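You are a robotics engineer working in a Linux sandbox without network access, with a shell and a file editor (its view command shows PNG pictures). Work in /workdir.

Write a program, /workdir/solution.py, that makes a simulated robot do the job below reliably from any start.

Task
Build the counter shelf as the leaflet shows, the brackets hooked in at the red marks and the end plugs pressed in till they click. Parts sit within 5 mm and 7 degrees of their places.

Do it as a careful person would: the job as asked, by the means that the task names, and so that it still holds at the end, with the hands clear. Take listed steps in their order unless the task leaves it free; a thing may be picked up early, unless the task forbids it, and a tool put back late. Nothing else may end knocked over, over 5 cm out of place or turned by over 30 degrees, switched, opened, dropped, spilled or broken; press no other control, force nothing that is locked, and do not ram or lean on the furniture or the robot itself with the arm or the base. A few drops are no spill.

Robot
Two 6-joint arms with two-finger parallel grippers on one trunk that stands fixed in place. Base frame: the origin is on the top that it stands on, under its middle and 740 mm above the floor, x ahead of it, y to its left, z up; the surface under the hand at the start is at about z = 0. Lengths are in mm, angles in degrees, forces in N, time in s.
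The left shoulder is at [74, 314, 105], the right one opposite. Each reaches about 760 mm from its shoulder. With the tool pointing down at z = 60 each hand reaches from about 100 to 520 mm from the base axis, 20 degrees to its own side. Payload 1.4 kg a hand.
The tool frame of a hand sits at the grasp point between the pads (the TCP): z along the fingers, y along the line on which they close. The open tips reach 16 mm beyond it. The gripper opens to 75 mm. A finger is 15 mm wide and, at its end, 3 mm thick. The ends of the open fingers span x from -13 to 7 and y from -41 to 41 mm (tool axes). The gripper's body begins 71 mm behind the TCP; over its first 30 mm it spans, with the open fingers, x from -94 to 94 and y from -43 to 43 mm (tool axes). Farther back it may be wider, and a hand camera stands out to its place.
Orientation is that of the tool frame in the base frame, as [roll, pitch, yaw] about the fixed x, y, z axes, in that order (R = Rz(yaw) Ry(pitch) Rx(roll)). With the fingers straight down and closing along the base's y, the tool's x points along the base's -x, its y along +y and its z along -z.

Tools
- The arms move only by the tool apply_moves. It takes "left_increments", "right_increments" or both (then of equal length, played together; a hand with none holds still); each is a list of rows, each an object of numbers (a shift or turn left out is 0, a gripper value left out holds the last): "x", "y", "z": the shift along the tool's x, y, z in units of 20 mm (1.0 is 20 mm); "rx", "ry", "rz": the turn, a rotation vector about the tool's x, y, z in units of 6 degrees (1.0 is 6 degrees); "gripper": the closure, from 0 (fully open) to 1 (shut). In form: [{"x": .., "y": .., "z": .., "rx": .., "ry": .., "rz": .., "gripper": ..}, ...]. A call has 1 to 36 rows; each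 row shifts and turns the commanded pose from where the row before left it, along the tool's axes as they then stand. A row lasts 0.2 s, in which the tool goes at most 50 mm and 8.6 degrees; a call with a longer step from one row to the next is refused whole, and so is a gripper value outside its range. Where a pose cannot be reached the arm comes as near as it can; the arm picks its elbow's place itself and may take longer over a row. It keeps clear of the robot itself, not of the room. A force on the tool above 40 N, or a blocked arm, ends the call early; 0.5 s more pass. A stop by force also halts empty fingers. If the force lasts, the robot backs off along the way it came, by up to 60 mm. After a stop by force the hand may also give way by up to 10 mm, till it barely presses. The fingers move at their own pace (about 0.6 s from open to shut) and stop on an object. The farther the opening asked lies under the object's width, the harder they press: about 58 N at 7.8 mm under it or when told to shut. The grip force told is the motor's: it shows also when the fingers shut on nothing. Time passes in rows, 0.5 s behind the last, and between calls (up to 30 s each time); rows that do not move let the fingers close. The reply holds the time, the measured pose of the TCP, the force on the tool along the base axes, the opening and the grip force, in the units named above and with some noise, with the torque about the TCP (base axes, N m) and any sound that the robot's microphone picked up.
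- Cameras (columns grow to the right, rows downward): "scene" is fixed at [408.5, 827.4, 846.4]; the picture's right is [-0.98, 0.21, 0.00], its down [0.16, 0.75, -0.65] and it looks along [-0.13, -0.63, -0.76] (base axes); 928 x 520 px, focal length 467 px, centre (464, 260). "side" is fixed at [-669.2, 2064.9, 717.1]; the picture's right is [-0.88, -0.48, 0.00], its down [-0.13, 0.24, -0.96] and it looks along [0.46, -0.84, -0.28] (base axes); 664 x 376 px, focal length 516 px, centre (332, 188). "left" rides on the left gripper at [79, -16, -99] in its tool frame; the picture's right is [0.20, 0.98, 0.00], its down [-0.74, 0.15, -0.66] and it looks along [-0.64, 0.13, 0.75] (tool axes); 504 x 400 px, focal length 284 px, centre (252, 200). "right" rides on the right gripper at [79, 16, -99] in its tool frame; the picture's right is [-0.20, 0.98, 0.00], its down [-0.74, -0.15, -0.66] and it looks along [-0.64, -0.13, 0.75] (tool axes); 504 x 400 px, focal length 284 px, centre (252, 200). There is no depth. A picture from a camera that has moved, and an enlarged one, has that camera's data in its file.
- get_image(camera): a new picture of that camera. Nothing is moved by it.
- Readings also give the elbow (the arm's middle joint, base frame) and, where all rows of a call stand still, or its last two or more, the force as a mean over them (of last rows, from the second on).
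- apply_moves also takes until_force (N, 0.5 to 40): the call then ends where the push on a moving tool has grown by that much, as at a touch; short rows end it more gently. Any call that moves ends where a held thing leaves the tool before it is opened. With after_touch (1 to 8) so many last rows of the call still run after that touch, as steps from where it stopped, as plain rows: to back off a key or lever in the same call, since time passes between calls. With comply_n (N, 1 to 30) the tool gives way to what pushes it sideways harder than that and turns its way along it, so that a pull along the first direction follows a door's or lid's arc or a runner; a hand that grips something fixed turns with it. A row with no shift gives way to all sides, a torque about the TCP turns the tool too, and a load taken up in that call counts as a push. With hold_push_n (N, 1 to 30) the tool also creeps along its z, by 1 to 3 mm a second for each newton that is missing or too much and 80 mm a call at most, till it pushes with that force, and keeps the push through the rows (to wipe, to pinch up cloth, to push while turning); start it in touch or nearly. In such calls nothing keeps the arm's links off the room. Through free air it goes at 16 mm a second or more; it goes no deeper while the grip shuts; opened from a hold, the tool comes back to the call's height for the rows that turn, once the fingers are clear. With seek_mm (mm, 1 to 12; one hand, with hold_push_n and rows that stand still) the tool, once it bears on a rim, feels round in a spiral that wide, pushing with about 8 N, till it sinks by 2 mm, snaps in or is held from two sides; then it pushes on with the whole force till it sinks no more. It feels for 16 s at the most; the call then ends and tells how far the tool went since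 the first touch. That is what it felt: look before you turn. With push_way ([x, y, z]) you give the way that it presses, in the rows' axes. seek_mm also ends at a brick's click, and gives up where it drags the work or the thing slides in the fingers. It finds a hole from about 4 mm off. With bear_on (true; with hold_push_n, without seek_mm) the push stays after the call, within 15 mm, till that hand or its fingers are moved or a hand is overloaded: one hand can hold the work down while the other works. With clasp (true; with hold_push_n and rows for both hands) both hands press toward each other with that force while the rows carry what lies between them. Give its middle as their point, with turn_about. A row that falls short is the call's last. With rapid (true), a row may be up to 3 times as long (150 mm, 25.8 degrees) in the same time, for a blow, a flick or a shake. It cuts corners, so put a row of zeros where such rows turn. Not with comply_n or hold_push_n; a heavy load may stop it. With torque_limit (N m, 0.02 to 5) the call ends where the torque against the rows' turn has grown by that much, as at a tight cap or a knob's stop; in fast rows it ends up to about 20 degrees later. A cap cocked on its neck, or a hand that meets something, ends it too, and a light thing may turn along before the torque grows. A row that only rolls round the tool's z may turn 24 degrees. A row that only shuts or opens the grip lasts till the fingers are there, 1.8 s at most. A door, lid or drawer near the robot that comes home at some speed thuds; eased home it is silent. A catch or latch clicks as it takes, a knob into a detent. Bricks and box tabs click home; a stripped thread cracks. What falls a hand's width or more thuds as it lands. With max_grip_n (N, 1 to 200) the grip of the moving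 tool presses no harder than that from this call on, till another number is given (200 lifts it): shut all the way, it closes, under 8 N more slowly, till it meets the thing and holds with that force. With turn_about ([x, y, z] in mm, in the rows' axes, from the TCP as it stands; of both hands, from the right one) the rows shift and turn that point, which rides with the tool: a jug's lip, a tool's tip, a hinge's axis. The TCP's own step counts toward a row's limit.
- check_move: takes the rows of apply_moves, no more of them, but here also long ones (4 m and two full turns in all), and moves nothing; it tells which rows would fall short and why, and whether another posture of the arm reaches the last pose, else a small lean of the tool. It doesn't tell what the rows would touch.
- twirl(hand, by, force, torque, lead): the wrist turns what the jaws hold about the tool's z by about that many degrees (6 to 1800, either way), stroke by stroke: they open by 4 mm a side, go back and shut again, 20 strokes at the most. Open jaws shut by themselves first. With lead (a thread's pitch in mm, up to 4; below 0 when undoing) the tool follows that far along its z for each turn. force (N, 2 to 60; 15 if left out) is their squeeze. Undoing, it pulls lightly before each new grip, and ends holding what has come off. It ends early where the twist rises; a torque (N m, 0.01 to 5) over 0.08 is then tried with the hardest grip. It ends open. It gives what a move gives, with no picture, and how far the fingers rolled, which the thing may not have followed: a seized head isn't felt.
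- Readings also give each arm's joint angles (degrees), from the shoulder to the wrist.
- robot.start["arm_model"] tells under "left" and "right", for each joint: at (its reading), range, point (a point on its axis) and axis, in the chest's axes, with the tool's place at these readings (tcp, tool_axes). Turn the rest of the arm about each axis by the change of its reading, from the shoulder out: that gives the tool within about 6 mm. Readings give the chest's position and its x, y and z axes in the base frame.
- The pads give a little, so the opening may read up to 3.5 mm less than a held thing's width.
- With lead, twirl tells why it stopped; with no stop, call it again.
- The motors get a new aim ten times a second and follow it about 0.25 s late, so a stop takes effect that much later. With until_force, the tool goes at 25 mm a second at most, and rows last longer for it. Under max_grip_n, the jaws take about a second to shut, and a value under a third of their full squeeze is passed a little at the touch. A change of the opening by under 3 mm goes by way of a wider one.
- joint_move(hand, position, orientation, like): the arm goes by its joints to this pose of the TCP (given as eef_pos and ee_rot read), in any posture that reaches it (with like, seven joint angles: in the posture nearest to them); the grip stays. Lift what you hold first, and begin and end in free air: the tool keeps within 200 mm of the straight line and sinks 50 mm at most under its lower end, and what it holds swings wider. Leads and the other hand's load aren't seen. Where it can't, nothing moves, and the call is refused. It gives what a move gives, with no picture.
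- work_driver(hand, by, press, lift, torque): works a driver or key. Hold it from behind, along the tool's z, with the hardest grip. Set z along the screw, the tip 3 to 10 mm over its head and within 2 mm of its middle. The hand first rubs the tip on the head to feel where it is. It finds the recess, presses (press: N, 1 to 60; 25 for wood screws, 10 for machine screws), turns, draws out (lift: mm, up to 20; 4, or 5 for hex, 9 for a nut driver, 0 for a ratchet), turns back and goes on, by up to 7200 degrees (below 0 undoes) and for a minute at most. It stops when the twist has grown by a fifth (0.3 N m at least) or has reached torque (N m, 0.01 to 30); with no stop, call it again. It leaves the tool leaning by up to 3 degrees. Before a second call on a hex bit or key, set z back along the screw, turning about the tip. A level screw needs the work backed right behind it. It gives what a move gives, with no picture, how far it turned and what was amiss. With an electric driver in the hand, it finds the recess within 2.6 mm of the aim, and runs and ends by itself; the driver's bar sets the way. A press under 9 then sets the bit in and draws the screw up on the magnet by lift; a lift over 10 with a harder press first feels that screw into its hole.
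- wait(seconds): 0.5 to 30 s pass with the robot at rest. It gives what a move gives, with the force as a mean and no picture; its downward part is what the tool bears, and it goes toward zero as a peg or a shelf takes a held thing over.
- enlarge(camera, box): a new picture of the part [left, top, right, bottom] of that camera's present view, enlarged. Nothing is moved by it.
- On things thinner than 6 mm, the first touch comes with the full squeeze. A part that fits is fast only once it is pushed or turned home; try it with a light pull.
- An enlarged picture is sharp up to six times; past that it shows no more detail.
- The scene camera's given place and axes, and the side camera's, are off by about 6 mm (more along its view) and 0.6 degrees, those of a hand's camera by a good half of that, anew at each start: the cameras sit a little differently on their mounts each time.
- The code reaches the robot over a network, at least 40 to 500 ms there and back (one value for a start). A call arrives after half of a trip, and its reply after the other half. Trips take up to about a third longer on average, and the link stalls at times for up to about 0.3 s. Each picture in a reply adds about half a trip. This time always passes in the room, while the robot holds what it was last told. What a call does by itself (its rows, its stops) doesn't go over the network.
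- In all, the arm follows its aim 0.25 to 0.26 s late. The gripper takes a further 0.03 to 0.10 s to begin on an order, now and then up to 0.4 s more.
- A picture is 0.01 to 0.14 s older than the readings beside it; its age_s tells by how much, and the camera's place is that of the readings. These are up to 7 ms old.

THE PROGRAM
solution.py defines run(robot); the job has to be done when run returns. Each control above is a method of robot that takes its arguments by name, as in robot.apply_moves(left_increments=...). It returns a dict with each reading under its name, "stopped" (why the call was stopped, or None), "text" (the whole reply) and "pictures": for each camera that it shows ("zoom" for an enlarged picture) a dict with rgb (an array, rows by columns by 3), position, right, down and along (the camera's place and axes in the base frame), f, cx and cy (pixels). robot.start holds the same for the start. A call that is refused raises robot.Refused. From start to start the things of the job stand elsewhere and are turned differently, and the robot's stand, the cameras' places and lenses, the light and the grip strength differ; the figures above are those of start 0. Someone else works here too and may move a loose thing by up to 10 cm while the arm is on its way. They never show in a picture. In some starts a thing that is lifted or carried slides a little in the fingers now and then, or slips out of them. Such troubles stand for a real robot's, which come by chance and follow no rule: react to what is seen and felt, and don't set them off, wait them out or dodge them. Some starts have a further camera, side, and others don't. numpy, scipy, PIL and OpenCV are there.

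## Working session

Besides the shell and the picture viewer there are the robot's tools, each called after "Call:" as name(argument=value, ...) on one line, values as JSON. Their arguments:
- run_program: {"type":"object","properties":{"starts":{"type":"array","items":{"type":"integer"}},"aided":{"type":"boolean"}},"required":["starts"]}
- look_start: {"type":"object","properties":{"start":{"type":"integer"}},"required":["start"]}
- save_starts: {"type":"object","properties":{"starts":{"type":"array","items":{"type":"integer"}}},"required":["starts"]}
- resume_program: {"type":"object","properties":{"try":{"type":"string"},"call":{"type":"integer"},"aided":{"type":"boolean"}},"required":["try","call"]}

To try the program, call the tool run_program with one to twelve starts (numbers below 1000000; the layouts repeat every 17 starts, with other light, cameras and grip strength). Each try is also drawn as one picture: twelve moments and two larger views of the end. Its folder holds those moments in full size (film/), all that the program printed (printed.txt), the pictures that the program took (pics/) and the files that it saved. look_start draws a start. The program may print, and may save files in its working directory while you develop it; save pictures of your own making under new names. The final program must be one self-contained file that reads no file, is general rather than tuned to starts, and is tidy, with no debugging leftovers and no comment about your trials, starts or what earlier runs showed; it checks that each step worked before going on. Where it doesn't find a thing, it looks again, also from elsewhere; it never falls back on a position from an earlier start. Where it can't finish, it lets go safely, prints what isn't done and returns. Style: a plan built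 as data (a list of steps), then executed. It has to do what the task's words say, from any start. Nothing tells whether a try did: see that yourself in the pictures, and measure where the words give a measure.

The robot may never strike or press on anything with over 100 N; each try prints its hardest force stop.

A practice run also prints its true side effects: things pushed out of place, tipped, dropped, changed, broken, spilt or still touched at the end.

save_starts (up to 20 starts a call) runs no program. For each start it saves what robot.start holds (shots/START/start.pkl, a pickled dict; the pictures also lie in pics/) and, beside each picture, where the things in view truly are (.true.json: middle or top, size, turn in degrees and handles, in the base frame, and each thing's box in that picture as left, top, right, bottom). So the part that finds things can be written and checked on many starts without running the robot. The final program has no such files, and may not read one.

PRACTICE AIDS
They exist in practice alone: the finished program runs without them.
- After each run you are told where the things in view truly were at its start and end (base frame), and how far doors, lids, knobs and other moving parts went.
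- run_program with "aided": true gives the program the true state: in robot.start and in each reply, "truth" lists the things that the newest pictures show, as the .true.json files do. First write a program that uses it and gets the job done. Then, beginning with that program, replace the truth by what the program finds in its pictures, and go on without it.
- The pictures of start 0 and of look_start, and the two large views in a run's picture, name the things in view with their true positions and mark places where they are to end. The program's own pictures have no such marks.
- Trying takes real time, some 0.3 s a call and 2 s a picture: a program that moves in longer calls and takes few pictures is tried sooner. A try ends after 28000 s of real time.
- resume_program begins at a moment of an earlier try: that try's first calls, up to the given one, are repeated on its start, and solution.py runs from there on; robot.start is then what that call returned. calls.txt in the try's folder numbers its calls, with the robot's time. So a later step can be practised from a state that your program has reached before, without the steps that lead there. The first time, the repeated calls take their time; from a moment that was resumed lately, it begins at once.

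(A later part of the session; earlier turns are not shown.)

Call:
run_program(starts=[137,140,141,142,143,144,145,146,148,150,151,152])

```text
start 137: the program ran to its end; ended at 1876 s after 1126 calls; force stops 0; side effects: none; picture: runs/034_start137/film.png
truly, at the start (base frame, mm): shelf plinth middle [221.0, 68.0, 35.0], turned 95.0 degrees; slotted upright middle [381.0, 330.0, 28.0], turned -90.0 degrees; hook bracket middle [313.0, 383.0, 35.0], turned -90.0 degrees; hook bracket middle [576.0, 446.0, 7.0], turned -23.0 degrees; shelf board middle [381.0, 490.0, 56.0], turned 180.0 degrees; front rail middle [401.0, 433.0, 24.0], turned 0.0 degrees; slotted upright middle [381.0, -190.0, 28.0], turned -90.0 degrees; hook bracket middle [313.0, -243.0, 35.0], turned -90.0 degrees; hook bracket middle [468.0, -243.0, 35.0], turned -90.0 degrees; shelf board middle [381.0, -350.0, 56.0], turned 0.0 degrees; front rail middle [401.0, -293.0, 24.0], turned 0.0 degrees; end plug middle [384.0, 586.0, 12.0], turned -165.0 degrees; end plug middle [376.0, -422.0, 12.0], turned 41.0 degrees; shelf parts tray middle [381.0, -268.0, 21.0], turned -90.0 degrees; shelf parts tray middle [381.0, 408.0, 21.0], turned -90.0 degrees; counter shelf leaflet middle [509.0, 72.0, 133.0], turned -89.0 degrees
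truly, at the end (base frame, mm): shelf plinth middle [316.0, 24.0, 35.0], turned -90.0 degrees; slotted upright middle [370.0, 144.0, 158.0], turned -90.0 degrees; hook bracket middle [312.0, 143.0, 98.0], turned -90.0 degrees; hook bracket middle [310.0, -95.0, 226.0], turned -90.0 degrees; shelf board middle [309.0, 25.0, 119.0], turned -90.0 degrees; front rail middle [269.0, 25.0, 260.0], turned -90.0 degrees; slotted upright middle [370.0, -96.0, 158.0], turned -90.0 degrees; hook bracket middle [312.0, -95.0, 98.0], turned -90.0 degrees; hook bracket middle [311.0, 143.0, 226.0], turned -90.0 degrees; shelf board middle [307.0, 24.0, 247.0], turned -90.0 degrees; front rail middle [270.0, 26.0, 132.0], turned 90.0 degrees; end plug middle [368.0, -96.0, 300.0], turned -91.0 degrees; end plug middle [368.0, 144.0, 300.0], turned -90.0 degrees; shelf parts tray middle [381.0, 408.0, 21.0], turned -90.0 degrees; shelf parts tray middle [381.0, -268.0, 21.0], turned -90.0 degrees; teal t-shirt middle [161.0, -669.0, 44.0], its own corners (two of the hem, then the upper outer ends) [[173.0, -738.0, 1.0], [169.0, -528.0, 9.0], [222.0, -615.0, 1.0], [212.0, -654.0, 1.0]], the middle of its top edge [234.0, -599.0, 1.0], 14% lying open
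The shelf is built.

start 140: the program ran to its end; ended at 2047 s after 1304 calls; force stops 0; side effects: none; picture: runs/034_start140/film.png
truly, at the start (base frame, mm): shelf plinth middle [274.0, 193.0, 35.0], turned -103.0 degrees; slotted upright middle [381.0, 430.0, 28.0], turned -90.0 degrees; hook bracket middle [313.0, 483.0, 35.0], turned -90.0 degrees; hook bracket middle [468.0, 483.0, 35.0], turned -90.0 degrees; shelf board middle [381.0, 590.0, 56.0], turned -180.0 degrees; front rail middle [401.0, 533.0, 24.0], turned 0.0 degrees; slotted upright middle [385.0, -108.0, 28.0], turned -91.0 degrees; hook bracket middle [317.0, -160.0, 35.0], turned -91.0 degrees; hook bracket middle [472.0, -161.0, 35.0], turned -91.0 degrees; shelf board middle [384.0, -267.0, 56.0], turned -1.0 degrees; front rail middle [404.0, -211.0, 24.0], turned -1.0 degrees; end plug middle [286.0, 638.0, 12.0], turned -104.0 degrees; end plug middle [140.0, -259.0, 12.0], turned -69.0 degrees; shelf parts tray middle [385.0, -186.0, 21.0], turned -91.0 degrees; shelf parts tray middle [381.0, 508.0, 21.0], turned -90.0 degrees; teal t-shirt middle [161.0, -569.0, 44.0], its own corners (two of the hem, then the upper outer ends) [[173.0, -638.0, 1.0], [169.0, -428.0, 9.0], [222.0, -515.0, 1.0], [212.0, -554.0, 1.0]], the middle of its top edge [234.0, -499.0, 1.0], 14% lying open
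truly, at the end (base frame, mm): shelf plinth middle [321.0, 121.0, 35.0], turned -90.0 degrees; slotted upright middle [373.0, 1.0, 158.0], turned -90.0 degrees; hook bracket middle [317.0, 242.0, 98.0], turned -90.0 degrees; hook bracket middle [316.0, 242.0, 226.0], turned -90.0 degrees; shelf board middle [311.0, 119.0, 247.0], turned -90.0 degrees; front rail middle [273.0, 118.0, 260.0], turned -90.0 degrees; slotted upright middle [375.0, 241.0, 158.0], turned -90.0 degrees; hook bracket middle [316.0, 1.0, 98.0], turned -90.0 degrees; hook bracket middle [314.0, 1.0, 226.0], turned -90.0 degrees; shelf board middle [313.0, 124.0, 119.0], turned -90.0 degrees; front rail middle [275.0, 125.0, 132.0], turned 90.0 degrees; end plug middle [373.0, 241.0, 300.0], turned -90.0 degrees; end plug middle [372.0, 1.0, 300.0], turned 89.0 degrees; teal t-shirt middle [161.0, -569.0, 44.0], its own corners (two of the hem, then the upper outer ends) [[173.0, -638.0, 1.0], [169.0, -428.0, 9.0], [222.0, -515.0, 1.0], [212.0, -554.0, 1.0]], the middle of its top edge [234.0, -499.0, 1.0], 14% lying open; shelf parts tray middle [383.0, 508.0, 21.0], turned -90.0 degrees; shelf parts tray middle [382.0, -183.0, 21.0], turned -91.0 degrees
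The shelf is built.

start 141: the program ran to its end; ended at 2001 s after 1205 calls; force stops 0; side effects: none; picture: runs/034_start141/film.png
truly, at the start (base frame, mm): shelf plinth middle [250.0, 97.0, 35.0], turned 79.0 degrees; slotted upright middle [382.0, 336.0, 28.0], turned -92.0 degrees; hook bracket middle [315.0, 391.0, 35.0], turned -92.0 degrees; hook bracket middle [581.0, 406.0, 13.0], turned -177.0 degrees; shelf board middle [387.0, 495.0, 56.0], turned 178.0 degrees; front rail middle [405.0, 438.0, 24.0], turned -2.0 degrees; slotted upright middle [381.0, -190.0, 28.0], turned -90.0 degrees; hook bracket middle [313.0, -243.0, 35.0], turned -90.0 degrees; hook bracket middle [586.0, -236.0, 7.0], turned 7.0 degrees; shelf board middle [381.0, -350.0, 56.0], turned 0.0 degrees; front rail middle [401.0, -293.0, 24.0], turned 0.0 degrees; end plug middle [250.0, 447.0, 20.0], turned -92.0 degrees; end plug middle [353.0, -413.0, 12.0], turned 166.0 degrees; shelf parts tray middle [381.0, -268.0, 21.0], turned -90.0 degrees; shelf parts tray middle [384.0, 414.0, 21.0], turned -92.0 degrees; counter shelf leaflet middle [511.0, 70.0, 133.0], turned -90.0 degrees
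truly, at the end (base frame, mm): shelf plinth middle [321.0, 30.0, 35.0], turned -90.0 degrees; slotted upright middle [375.0, 150.0, 158.0], turned -90.0 degrees; hook bracket middle [317.0, 150.0, 98.0], turned -90.0 degrees; hook bracket middle [315.0, 150.0, 226.0], turned -90.0 degrees; shelf board middle [313.0, 31.0, 119.0], turned -90.0 degrees; front rail middle [274.0, 31.0, 260.0], turned -90.0 degrees; slotted upright middle [375.0, -90.0, 158.0], turned -90.0 degrees; hook bracket middle [317.0, -91.0, 98.0], turned -90.0 degrees; shelf board middle [313.0, 31.0, 247.0], turned -90.0 degrees; front rail middle [275.0, 31.0, 132.0], turned 90.0 degrees; end plug middle [373.0, 150.0, 300.0], turned -89.0 degrees; end plug middle [373.0, -90.0, 302.0], turned 90.0 degrees; shelf parts tray middle [384.0, 414.0, 21.0], turned -92.0 degrees; shelf parts tray middle [381.0, -268.0, 21.0], turned -90.0 degrees; teal t-shirt middle [161.0, -669.0, 44.0], its own corners (two of the hem, then the upper outer ends) [[173.0, -738.0, 1.0], [169.0, -528.0, 9.0], [222.0, -615.0, 1.0], [212.0, -654.0, 1.0]], the middle of its top edge [234.0, -599.0, 1.0], 14% lying open
The shelf is built.

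start 142: the program ran to its end; ended at 2300 s after 1629 calls; force stops 0; side effects: none; picture: runs/034_start142/film.png
truly, at the start (base frame, mm): shelf plinth middle [273.0, 39.0, 35.0], turned 102.0 degrees; slotted upright middle [381.0, 330.0, 28.0], turned -90.0 degrees; hook bracket middle [313.0, 383.0, 35.0], turned -90.0 degrees; hook bracket middle [603.0, 403.0, 7.0], turned 4.0 degrees; shelf board middle [381.0, 490.0, 56.0], turned 180.0 degrees; front rail middle [401.0, 433.0, 24.0], turned 0.0 degrees; slotted upright middle [381.0, -190.0, 28.0], turned -90.0 degrees; hook bracket middle [313.0, -243.0, 35.0], turned -90.0 degrees; hook bracket middle [468.0, -243.0, 35.0], turned -90.0 degrees; shelf board middle [381.0, -350.0, 56.0], turned 0.0 degrees; front rail middle [467.0, -417.0, 6.0], turned -173.0 degrees; end plug middle [322.0, 540.0, 12.0], turned 69.0 degrees; end plug middle [264.0, -310.0, 20.0], turned 142.0 degrees; shelf parts tray middle [381.0, -268.0, 21.0], turned -90.0 degrees; shelf parts tray middle [381.0, 408.0, 21.0], turned -90.0 degrees; counter shelf leaflet middle [508.0, 73.0, 133.0], turned -90.0 degrees
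truly, at the end (base frame, mm): shelf plinth middle [316.0, 26.0, 35.0], turned -91.0 degrees; slotted upright middle [371.0, 145.0, 158.0], turned -91.0 degrees; hook bracket middle [313.0, 147.0, 98.0], turned -91.0 degrees; hook bracket middle [308.0, -93.0, 226.0], turned -91.0 degrees; shelf board middle [307.0, 27.0, 247.0], turned -90.0 degrees; front rail middle [270.0, 26.0, 132.0], turned -91.0 degrees; slotted upright middle [368.0, -95.0, 158.0], turned -91.0 degrees; hook bracket middle [310.0, -94.0, 98.0], turned -91.0 degrees; hook bracket middle [311.0, 146.0, 226.0], turned -91.0 degrees; shelf board middle [310.0, 26.0, 120.0], turned -91.0 degrees; front rail middle [268.0, 28.0, 260.0], turned 90.0 degrees; end plug middle [274.0, 51.0, 30.0], turned -157.0 degrees; end plug middle [392.0, -320.0, 21.0], turned -11.0 degrees; shelf parts tray middle [381.0, -268.0, 21.0], turned -90.0 degrees; counter shelf leaflet middle [510.0, 73.0, 133.0], turned -90.0 degrees

start 143: the program ran to its end; ended at 1463 s after 872 calls; force stops 0; side effects: none; picture: runs/034_start143/film.png
truly, at the start (base frame, mm): shelf plinth middle [296.0, 70.0, 35.0], turned -90.0 degrees; slotted upright middle [381.0, 330.0, 28.0], turned -90.0 degrees; hook bracket middle [313.0, 383.0, 35.0], turned -90.0 degrees; hook bracket middle [468.0, 383.0, 35.0], turned -90.0 degrees; shelf board middle [381.0, 490.0, 56.0], turned -180.0 degrees; front rail middle [401.0, 433.0, 24.0], turned 0.0 degrees; slotted upright middle [379.0, -201.0, 28.0], turned -90.0 degrees; hook bracket middle [353.0, -127.0, 7.0], turned -30.0 degrees; hook bracket middle [466.0, -254.0, 35.0], turned -90.0 degrees; shelf board middle [379.0, -361.0, 56.0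], turned 0.0 degrees; front rail middle [399.0, -304.0, 24.0], turned 0.0 degrees; end plug middle [147.0, 396.0, 12.0], turned 160.0 degrees; end plug middle [244.0, -308.0, 20.0], turned -90.0 degrees; shelf parts tray middle [379.0, -279.0, 21.0], turned -90.0 degrees; shelf parts tray middle [381.0, 408.0, 21.0], turned -90.0 degrees; counter shelf leaflet middle [512.0, 70.0, 133.0], turned -90.0 degrees
truly, at the end (base frame, mm): shelf plinth middle [324.0, 82.0, 35.0], turned -91.0 degrees; slotted upright middle [380.0, 201.0, 158.0], turned -91.0 degrees; hook bracket middle [322.0, 203.0, 98.0], turned -91.0 degrees; hook bracket middle [321.0, 202.0, 226.0], turned -91.0 degrees; shelf board middle [314.0, 81.0, 247.0], turned -91.0 degrees; front rail middle [282.0, 84.0, 132.0], turned -91.0 degrees; slotted upright middle [375.0, -39.0, 158.0], turned -91.0 degrees; hook bracket middle [316.0, -38.0, 226.0], turned -91.0 degrees; hook bracket middle [318.0, -38.0, 98.0], turned -91.0 degrees; shelf board middle [320.0, 82.0, 120.0], turned -91.0 degrees; front rail middle [275.0, 81.0, 260.0], turned 89.0 degrees; end plug middle [378.0, 201.0, 300.0], turned 89.0 degrees; end plug middle [373.0, -39.0, 302.0], turned 89.0 degrees; shelf parts tray middle [381.0, 408.0, 21.0], turned -90.0 degrees; shelf parts tray middle [379.0, -279.0, 21.0], turned -90.0 degrees; teal t-shirt middle [161.0, -669.0, 44.0], its own corners (two of the hem, then the upper outer ends) [[173.0, -738.0, 1.0], [169.0, -528.0, 9.0], [222.0, -615.0, 1.0], [212.0, -654.0, 1.0]], the middle of its top edge [234.0, -599.0, 1.0], 14% lying open
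The shelf is built.

start 144: the program ran to its end; ended at 1985 s after 1349 calls; force stops 0; side effects: none; picture: runs/034_start144/film.png
truly, at the start (base frame, mm): shelf plinth middle [280.0, 79.0, 35.0], turned -85.0 degrees; slotted upright middle [381.0, 330.0, 28.0], turned -90.0 degrees; hook bracket middle [346.0, 461.0, 21.0], turned 89.0 degrees; hook bracket middle [468.0, 383.0, 35.0], turned -90.0 degrees; shelf board middle [381.0, 490.0, 56.0], turned -180.0 degrees; front rail middle [441.0, 586.0, 6.0], turned 18.0 degrees; slotted upright middle [385.0, -203.0, 28.0], turned -99.0 degrees; hook bracket middle [309.0, -244.0, 35.0], turned -99.0 degrees; hook bracket middle [462.0, -269.0, 35.0], turned -99.0 degrees; shelf board middle [358.0, -360.0, 56.0], turned -9.0 degrees; front rail middle [387.0, -308.0, 24.0], turned -9.0 degrees; end plug middle [203.0, 539.0, 12.0], turned -135.0 degrees; end plug middle [264.0, -387.0, 14.0], turned 66.0 degrees; shelf parts tray middle [372.0, -280.0, 21.0], turned -99.0 degrees; shelf parts tray middle [381.0, 408.0, 21.0], turned -90.0 degrees; counter shelf leaflet middle [511.0, 70.0, 133.0], turned -90.0 degrees
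truly, at the end (base frame, mm): shelf plinth middle [316.0, 38.0, 35.0], turned -90.0 degrees; slotted upright middle [370.0, 157.0, 158.0], turned -90.0 degrees; hook bracket middle [311.0, 157.0, 226.0], turned -90.0 degrees; hook bracket middle [312.0, 159.0, 98.0], turned -90.0 degrees; shelf board middle [310.0, 35.0, 120.0], turned -91.0 degrees; front rail middle [268.0, 38.0, 260.0], turned 90.0 degrees; slotted upright middle [368.0, -83.0, 158.0], turned -90.0 degrees; hook bracket middle [311.0, -83.0, 98.0], turned -90.0 degrees; hook bracket middle [309.0, -82.0, 226.0], turned -90.0 degrees; shelf board middle [307.0, 37.0, 247.0], turned -90.0 degrees; front rail middle [270.0, 35.0, 132.0], turned 89.0 degrees; end plug middle [366.0, -83.0, 300.0], turned -90.0 degrees; end plug middle [368.0, 157.0, 300.0], turned -91.0 degrees; shelf parts tray middle [376.0, 387.0, 21.0], turned -86.0 degrees; shelf parts tray middle [372.0, -280.0, 21.0], turned -99.0 degrees; teal t-shirt middle [161.0, -669.0, 44.0], its own corners (two of the hem, then the upper outer ends) [[173.0, -738.0, 1.0], [169.0, -528.0, 9.0], [222.0, -615.0, 1.0], [212.0, -654.0, 1.0]], the middle of its top edge [234.0, -599.0, 1.0], 14% lying open
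truly, parts that move: door lever turns from 0 (shut) to 40 (open) degrees: -0 at the start, -0 to -0 on the way, -0 at the end
The shelf is built.

start 145: the program ran to its end; ended at 1640 s after 1133 calls; force stops 0; side effects: none; picture: runs/034_start145/film.png
truly, at the start (base frame, mm): shelf plinth middle [294.0, 151.0, 35.0], turned -91.0 degrees; slotted upright middle [381.0, 380.0, 28.0], turned -90.0 degrees; hook bracket middle [313.0, 433.0, 35.0], turned -90.0 degrees; hook bracket middle [468.0, 433.0, 35.0], turned -90.0 degrees; shelf board middle [381.0, 540.0, 56.0], turned -180.0 degrees; front rail middle [401.0, 483.0, 24.0], turned 0.0 degrees; slotted upright middle [381.0, -140.0, 28.0], turned -90.0 degrees; hook bracket middle [313.0, -193.0, 35.0], turned -90.0 degrees; hook bracket middle [468.0, -193.0, 35.0], turned -90.0 degrees; shelf board middle [381.0, -300.0, 56.0], turned 0.0 degrees; front rail middle [378.0, -384.0, 6.0], turned -161.0 degrees; end plug middle [238.0, 584.0, 12.0], turned -25.0 degrees; end plug middle [148.0, -229.0, 12.0], turned -107.0 degrees; shelf parts tray middle [381.0, -218.0, 21.0], turned -90.0 degrees; shelf parts tray middle [381.0, 458.0, 21.0], turned -90.0 degrees; teal t-shirt middle [161.0, -619.0, 44.0], its own corners (two of the hem, then the upper outer ends) [[173.0, -688.0, 1.0], [169.0, -478.0, 9.0], [222.0, -565.0, 1.0], [212.0, -604.0, 1.0]], the middle of its top edge [234.0, -549.0, 1.0], 14% lying open
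truly, at the end (base frame, mm): shelf plinth middle [321.0, 86.0, 35.0], turned -90.0 degrees; slotted upright middle [375.0, 206.0, 158.0], turned -90.0 degrees; hook bracket middle [318.0, 207.0, 98.0], turned -90.0 degrees; hook bracket middle [316.0, 206.0, 226.0], turned -90.0 degrees; shelf board middle [311.0, 84.0, 247.0], turned -90.0 degrees; front rail middle [277.0, 88.0, 132.0], turned -90.0 degrees; slotted upright middle [374.0, -34.0, 158.0], turned -90.0 degrees; hook bracket middle [316.0, -34.0, 98.0], turned -90.0 degrees; hook bracket middle [315.0, -34.0, 226.0], turned -90.0 degrees; shelf board middle [316.0, 87.0, 120.0], turned -90.0 degrees; front rail middle [272.0, 85.0, 260.0], turned -91.0 degrees; end plug middle [372.0, -34.0, 300.0], turned -91.0 degrees; end plug middle [374.0, 206.0, 300.0], turned 88.0 degrees; shelf parts tray middle [381.0, 456.0, 21.0], turned -90.0 degrees; teal t-shirt middle [161.0, -619.0, 44.0], its own corners (two of the hem, then the upper outer ends) [[173.0, -688.0, 1.0], [169.0, -478.0, 9.0], [222.0, -565.0, 1.0], [212.0, -604.0, 1.0]], the middle of its top edge [234.0, -549.0, 1.0], 14% lying open; shelf parts tray middle [381.0, -218.0, 21.0], turned -90.0 degrees
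The shelf is built.

start 146: the program ran to its end; ended at 2300 s after 1401 calls; force stops 1, the hardest at 44 N; side effects: none; picture: runs/034_start146/film.png
truly, at the start (base frame, mm): shelf plinth middle [233.0, -22.0, 35.0], turned -96.0 degrees; slotted upright middle [331.0, 230.0, 28.0], turned -90.0 degrees; hook bracket middle [263.0, 283.0, 35.0], turned -90.0 degrees; hook bracket middle [466.0, 321.0, 26.0], turned 111.0 degrees; shelf board middle [331.0, 389.0, 56.0], turned 180.0 degrees; front rail middle [409.0, 495.0, 6.0], turned 174.0 degrees; slotted upright middle [331.0, -290.0, 28.0], turned -90.0 degrees; hook bracket middle [253.0, -365.0, 21.0], turned -91.0 degrees; hook bracket middle [530.0, -389.0, 13.0], turned 9.0 degrees; shelf board middle [331.0, -450.0, 56.0], turned 0.0 degrees; front rail middle [351.0, -393.0, 24.0], turned 0.0 degrees; end plug middle [244.0, 342.0, 20.0], turned 50.0 degrees; end plug middle [192.0, -497.0, 12.0], turned -81.0 degrees; shelf parts tray middle [331.0, 308.0, 21.0], turned -90.0 degrees; teal t-shirt middle [111.0, -769.0, 44.0], its own corners (two of the hem, then the upper outer ends) [[123.0, -838.0, 1.0], [119.0, -628.0, 9.0], [172.0, -715.0, 1.0], [162.0, -754.0, 1.0]], the middle of its top edge [184.0, -699.0, 1.0], 14% lying open; shelf parts tray middle [331.0, -368.0, 21.0], turned -90.0 degrees
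truly, at the end (base frame, mm): shelf plinth middle [278.0, -7.0, 35.0], turned -91.0 degrees; slotted upright middle [334.0, 111.0, 158.0], turned -91.0 degrees; hook bracket middle [274.0, 113.0, 226.0], turned -91.0 degrees; shelf board middle [272.0, -6.0, 120.0], turned -91.0 degrees; front rail middle [233.0, -5.0, 260.0], turned 89.0 degrees; slotted upright middle [330.0, -128.0, 158.0], turned -91.0 degrees; hook bracket middle [276.0, 113.0, 98.0], turned -91.0 degrees; hook bracket middle [270.0, -127.0, 226.0], turned -91.0 degrees; shelf board middle [273.0, -6.0, 248.0], turned -91.0 degrees; front rail middle [234.0, -5.0, 132.0], turned 89.0 degrees; end plug middle [133.0, 131.0, 12.0], turned -158.0 degrees; end plug middle [332.0, 111.0, 300.0], turned -92.0 degrees; shelf parts tray middle [331.0, 308.0, 21.0], turned -90.0 degrees; counter shelf leaflet middle [462.0, -30.0, 133.0], turned -90.0 degrees
truly, parts that move: door lever turns from 0 (shut) to 40 (open) degrees: -0 at the start, -0 to -0 on the way, -0 at the end

start 148: the program ran to its end; ended at 1728 s after 1258 calls; force stops 0; side effects: none; picture: runs/034_start148/film.png
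truly, at the start (base frame, mm): shelf plinth middle [276.0, 101.0, 35.0], turned -92.0 degrees; slotted upright middle [391.0, 385.0, 28.0], turned -89.0 degrees; hook bracket middle [333.0, 331.0, 13.0], turned -94.0 degrees; hook bracket middle [477.0, 440.0, 35.0], turned -89.0 degrees; shelf board middle [388.0, 545.0, 56.0], turned -179.0 degrees; front rail middle [409.0, 489.0, 24.0], turned 1.0 degrees; slotted upright middle [381.0, -140.0, 28.0], turned -90.0 degrees; hook bracket middle [313.0, -193.0, 35.0], turned -90.0 degrees; hook bracket middle [468.0, -193.0, 35.0], turned -90.0 degrees; shelf board middle [381.0, -300.0, 56.0], turned 0.0 degrees; front rail middle [401.0, -243.0, 24.0], turned 0.0 degrees; end plug middle [249.0, 469.0, 20.0], turned -178.0 degrees; end plug middle [122.0, -237.0, 12.0], turned -5.0 degrees; shelf parts tray middle [381.0, -218.0, 21.0], turned -90.0 degrees; shelf parts tray middle [389.0, 463.0, 21.0], turned -89.0 degrees; teal t-shirt middle [161.0, -619.0, 44.0], its own corners (two of the hem, then the upper outer ends) [[173.0, -688.0, 1.0], [169.0, -478.0, 9.0], [222.0, -565.0, 1.0], [212.0, -604.0, 1.0]], the middle of its top edge [234.0, -549.0, 1.0], 14% lying open
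truly, at the end (base frame, mm): shelf plinth middle [318.0, 78.0, 35.0], turned -90.0 degrees; slotted upright middle [372.0, 197.0, 158.0], turned -90.0 degrees; hook bracket middle [312.0, 197.0, 226.0], turned -90.0 degrees; hook bracket middle [314.0, 198.0, 98.0], turned -90.0 degrees; shelf board middle [311.0, 75.0, 248.0], turned -90.0 degrees; front rail middle [273.0, 75.0, 260.0], turned -90.0 degrees; slotted upright middle [370.0, -42.0, 158.0], turned -90.0 degrees; hook bracket middle [313.0, -43.0, 98.0], turned -90.0 degrees; hook bracket middle [311.0, -43.0, 226.0], turned -90.0 degrees; shelf board middle [311.0, 77.0, 119.0], turned -90.0 degrees; front rail middle [272.0, 78.0, 132.0], turned 90.0 degrees; end plug middle [370.0, 197.0, 300.0], turned 90.0 degrees; end plug middle [369.0, -42.0, 300.0], turned -90.0 degrees; shelf parts tray middle [389.0, 463.0, 21.0], turned -89.0 degrees; teal t-shirt middle [161.0, -619.0, 44.0], its own corners (two of the hem, then the upper outer ends) [[173.0, -688.0, 1.0], [169.0, -478.0, 9.0], [222.0, -565.0, 1.0], [212.0, -604.0, 1.0]], the middle of its top edge [234.0, -549.0, 1.0], 14% lying open; shelf parts tray middle [381.0, -218.0, 21.0], turned -90.0 degrees
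The shelf is built.

start 150: the program ran to its end; ended at 2009 s after 1297 calls; force stops 0; side effects: none; picture: runs/034_start150/film.png
truly, at the start (base frame, mm): shelf plinth middle [220.0, 30.0, 35.0], turned -74.0 degrees; slotted upright middle [383.0, 293.0, 28.0], turned -90.0 degrees; hook bracket middle [315.0, 346.0, 35.0], turned -90.0 degrees; hook bracket middle [470.0, 346.0, 35.0], turned -90.0 degrees; shelf board middle [382.0, 453.0, 56.0], turned -180.0 degrees; front rail middle [403.0, 396.0, 24.0], turned 0.0 degrees; slotted upright middle [381.0, -240.0, 28.0], turned -90.0 degrees; hook bracket middle [313.0, -293.0, 35.0], turned -90.0 degrees; hook bracket middle [468.0, -279.0, 36.0], turned 84.0 degrees; shelf board middle [381.0, -400.0, 56.0], turned 0.0 degrees; front rail middle [401.0, -343.0, 24.0], turned 0.0 degrees; end plug middle [170.0, 444.0, 12.0], turned -86.0 degrees; end plug middle [289.0, -448.0, 12.0], turned 20.0 degrees; shelf parts tray middle [381.0, -318.0, 21.0], turned -90.0 degrees; shelf parts tray middle [383.0, 371.0, 21.0], turned -90.0 degrees; counter shelf leaflet middle [511.0, 20.0, 133.0], turned -90.0 degrees
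truly, at the end (base frame, mm): shelf plinth middle [319.0, -3.0, 35.0], turned -91.0 degrees; slotted upright middle [374.0, 116.0, 158.0], turned -91.0 degrees; hook bracket middle [316.0, 118.0, 98.0], turned -91.0 degrees; hook bracket middle [314.0, 117.0, 226.0], turned -91.0 degrees; shelf board middle [311.0, -2.0, 119.0], turned -91.0 degrees; front rail middle [272.0, -2.0, 260.0], turned -90.0 degrees; slotted upright middle [370.0, -124.0, 158.0], turned -91.0 degrees; hook bracket middle [312.0, -123.0, 98.0], turned -91.0 degrees; hook bracket middle [311.0, -122.0, 226.0], turned -91.0 degrees; shelf board middle [311.0, -2.0, 248.0], turned -90.0 degrees; front rail middle [273.0, -1.0, 132.0], turned 89.0 degrees; end plug middle [372.0, 116.0, 300.0], turned -90.0 degrees; end plug middle [368.0, -123.0, 300.0], turned 88.0 degrees; shelf parts tray middle [383.0, 371.0, 21.0], turned -90.0 degrees; shelf parts tray middle [381.0, -318.0, 21.0], turned -90.0 degrees
The shelf is built.

start 151: the program ran to its end; ended at 2305 s after 1033 calls; force stops 0; side effects: cs tray right is still touched; cs rail is still touched; picture: runs/034_start151/film.png
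truly, at the start (base frame, mm): shelf plinth middle [190.0, -20.0, 35.0], turned 75.0 degrees; slotted upright middle [331.0, 230.0, 28.0], turned -90.0 degrees; hook bracket middle [263.0, 283.0, 35.0], turned -90.0 degrees; hook bracket middle [418.0, 283.0, 35.0], turned -90.0 degrees; shelf board middle [331.0, 390.0, 56.0], turned -180.0 degrees; front rail middle [342.0, 485.0, 6.0], turned 153.0 degrees; slotted upright middle [331.0, -290.0, 28.0], turned -90.0 degrees; hook bracket middle [263.0, -343.0, 35.0], turned -90.0 degrees; hook bracket middle [418.0, -343.0, 35.0], turned -90.0 degrees; shelf board middle [331.0, -450.0, 56.0], turned 0.0 degrees; front rail middle [351.0, -393.0, 24.0], turned 0.0 degrees; end plug middle [224.0, 343.0, 20.0], turned -37.0 degrees; end plug middle [163.0, -499.0, 12.0], turned 140.0 degrees; shelf parts tray middle [331.0, 308.0, 21.0], turned -90.0 degrees; teal t-shirt middle [111.0, -769.0, 44.0], its own corners (two of the hem, then the upper outer ends) [[123.0, -838.0, 1.0], [119.0, -628.0, 9.0], [172.0, -715.0, 1.0], [162.0, -754.0, 1.0]], the middle of its top edge [184.0, -699.0, 1.0], 14% lying open; shelf parts tray middle [331.0, -368.0, 21.0], turned -90.0 degrees
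truly, at the end (base frame, mm): shelf plinth middle [272.0, 5.0, 35.0], turned -90.0 degrees; slotted upright middle [327.0, 125.0, 158.0], turned -90.0 degrees; hook bracket middle [289.0, 279.0, 21.0], turned -88.0 degrees; hook bracket middle [269.0, 125.0, 98.0], turned -90.0 degrees; shelf board middle [148.0, -64.0, 14.0], turned 88.0 degrees; front rail middle [342.0, 485.0, 6.0], turned 153.0 degrees; slotted upright middle [325.0, -115.0, 158.0], turned -90.0 degrees; hook bracket middle [277.0, -405.0, 35.0], turned -96.0 degrees; hook bracket middle [267.0, -115.0, 98.0], turned -90.0 degrees; shelf board middle [349.0, -608.0, 8.0], turned 170.0 degrees; front rail middle [371.0, -487.0, 14.0], turned -7.0 degrees; end plug middle [230.0, 339.0, 20.0], turned -37.0 degrees; end plug middle [156.0, -537.0, 12.0], turned 170.0 degrees; shelf parts tray middle [340.0, -437.0, 21.0], turned -97.0 degrees; teal t-shirt middle [111.0, -769.0, 44.0], its own corners (two of the hem, then the upper outer ends) [[123.0, -838.0, 1.0], [123.0, -630.0, 7.0], [172.0, -715.0, 1.0], [162.0, -754.0, 1.0]], the middle of its top edge [184.0, -699.0, 1.0], 14% lying open; shelf parts tray middle [338.0, 304.0, 21.0], turned -89.0 degrees

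start 152: the program ran to its end; ended at 2301 s after 1388 calls; force stops 0; side effects: none; picture: runs/034_start152/film.png
truly, at the start (base frame, mm): shelf plinth middle [225.0, -22.0, 35.0], turned -74.0 degrees; slotted upright middle [381.0, 230.0, 28.0], turned -90.0 degrees; hook bracket middle [313.0, 283.0, 35.0], turned -90.0 degrees; hook bracket middle [468.0, 283.0, 35.0], turned -90.0 degrees; shelf board middle [381.0, 389.0, 56.0], turned -180.0 degrees; front rail middle [358.0, 333.0, 24.0], turned 8.0 degrees; slotted upright middle [381.0, -290.0, 28.0], turned -90.0 degrees; hook bracket middle [313.0, -343.0, 35.0], turned -90.0 degrees; hook bracket middle [468.0, -343.0, 35.0], turned -90.0 degrees; shelf board middle [381.0, -450.0, 56.0], turned 0.0 degrees; front rail middle [401.0, -393.0, 24.0], turned 0.0 degrees; end plug middle [174.0, 346.0, 12.0], turned 166.0 degrees; end plug middle [172.0, -402.0, 12.0], turned -169.0 degrees; shelf parts tray middle [381.0, 308.0, 21.0], turned -90.0 degrees; shelf parts tray middle [381.0, -368.0, 21.0], turned -90.0 degrees; counter shelf leaflet middle [511.0, -30.0, 133.0], turned -90.0 degrees
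truly, at the end (base frame, mm): shelf plinth middle [321.0, -3.0, 35.0], turned -91.0 degrees; slotted upright middle [376.0, 116.0, 158.0], turned -91.0 degrees; hook bracket middle [318.0, 117.0, 98.0], turned -91.0 degrees; hook bracket middle [316.0, 116.0, 226.0], turned -91.0 degrees; shelf board middle [316.0, -5.0, 120.0], turned -91.0 degrees; front rail middle [277.0, -5.0, 132.0], turned -91.0 degrees; slotted upright middle [373.0, -124.0, 158.0], turned -91.0 degrees; hook bracket middle [315.0, -123.0, 98.0], turned -91.0 degrees; hook bracket middle [314.0, -125.0, 226.0], turned -91.0 degrees; shelf board middle [313.0, -7.0, 247.0], turned -91.0 degrees; front rail middle [274.0, -8.0, 260.0], turned 89.0 degrees; end plug middle [150.0, 87.0, 12.0], turned 1.0 degrees; end plug middle [374.0, 116.0, 300.0], turned 89.0 degrees; shelf parts tray middle [381.0, 308.0, 21.0], turned -90.0 degrees; counter shelf leaflet middle [511.0, -30.0, 133.0], turned -90.0 degrees; shelf parts tray middle [381.0, -368.0, 21.0], turned -90.0 degrees
```

```bash
cd /workdir; for s in 151; do echo "## $s"; grep "=====\|SURVEY\|COMPARE\|why\|drag\|Error\|STOPPED" runs/034_start$s/log.txt | cut -c1-150; done
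```

```text
## 151
   25 c14 ===== plinth 0
   90 c37 SURVEY rounds 4 missing [] cpu 66.02
   90 c37 COMPARE lef1/0 upr1/1 boa1/0 rig6/1 upr6/1 boa7/1 lea0/0 pli1/0 rai6/2 bra6/1 bra6/1 plu4/2 rai1/0 bra1/0 bra0/0 plu1/1
  386 c145 ===== left upright 0
  510 c214 ===== right upright 0
  516 c218    why Lost ['upright'] ['fit_part', 'fetch', 'take', 'pick', 'reach_for']
  524 c224 ===== right upright 1
  540 c232 SURVEY rounds 2 missing [] cpu 20.74
  565 c234 drag right [0.4 -0.3 -0.9] [327.7 -322.0 24.2] [0.0 1.4 -3.8] [31.9 -2.8 0.0]
  596 c248    why Lost ['upright'] ['fit_part', 'fetch']
  605 c256 ===== right upright 2
  620 c264 SURVEY rounds 2 missing [] cpu 15.75
  641 c266 drag right [-0.1 -0.4 -0.9] [337.9 -323.7 24.7] [-0.0 0.8 -3.9] [-60.1 21.9 0.0]
  674 c280    why Lost ['upright'] ['fit_part', 'fetch']
  682 c286 ===== right upright 3
  698 c294 SURVEY rounds 2 missing [] cpu 20.46
  724 c296 drag right [-0.1 0.1 -1.0] [336.4 -322.6 25.3] [-0.0 1.1 -3.8] [-52.6 19.2 0.0]
  756 c310    why Lost ['upright'] ['fit_part', 'fetch']
  762 c316 ===== right upright 4
  778 c324 SURVEY rounds 2 missing [] cpu 18.77
 1019 c439 ===== lower left bracket 0
 1146 c506 ===== lower right bracket 0
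 1178 c521 ===== lower right bracket 1
 1394 c648 ===== lower board 0
 1447 c672    why Lost ['board'] ['fit_part', 'fetch']
 1460 c680 ===== lower board 1
 1485 c689 SURVEY rounds 2 missing [] cpu 9.60
 1563 c716    why Lost ['board'] ['fit_part', 'fetch']
 1577 c724 ===== lower board 2
 1614 c739 SURVEY rounds 3 missing [] cpu 28.59
 1672 c762    why Failed [''] ['fit_part', 'fetch', 'set_aside']
 1675 c766 ===== lower board 3
 1675 c766    why Failed [''] ['fit_part', 'fetch', 'set_aside']
 1680 c770 ===== lower board 4
 1680 c770    why Failed [''] ['fit_part', 'fetch', 'set_aside']
 1685 c774 ===== lower board 5
 1728 c788    why Lost ['board'] ['fit_part', 'fetch']
 1741 c796 ===== lower board 6
 1757 c804 SURVEY rounds 2 missing [] cpu 11.30
 1816 c826    why Failed [''] ['fit_part', 'fetch', 'set_aside']
 1818 c830 ===== lower board 7
 1865 c846    why Lost ['board'] ['fit_part', 'fetch']
 1872 c852 ===== lower board 8
 1888 c860 SURVEY rounds 2 missing [] cpu 10.68
 1972 c892    why Lost ['board'] ['fit_part', 'fetch', 'take', 'pick', 'grip', 'shut_on']
 1982 c900 ===== lower board 9
 2007 c909 SURVEY rounds 2 missing [] cpu 10.69
 2076 c935    why Lost ['board'] ['fit_part', 'fetch', 'take', 'pick', 'grip', 'shut_on']
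 2094 c942 ===== lower board 10
 2128 c957 SURVEY rounds 3 missing [] cpu 23.90
 2204 c987    why Lost ['board'] ['fit_part', 'fetch', 'take', 'pick', 'grip', 'shut_on']
 2215 c995 ===== lower board 11
 2231 c1003 SURVEY rounds 2 missing [] cpu 9.13
 2304 c1033    why Lost ['board'] ['fit_part', 'fetch', 'take', 'pick', 'grip', 'shut_on']
 2304 c1033    why TimeoutError [''] ['<genexpr>', 'do_step', 'do_step', 'recover', 'recover', 'attempt', '<lambda>', 'call', 'f']
TimeoutError: cap
TimeoutError: cap
```

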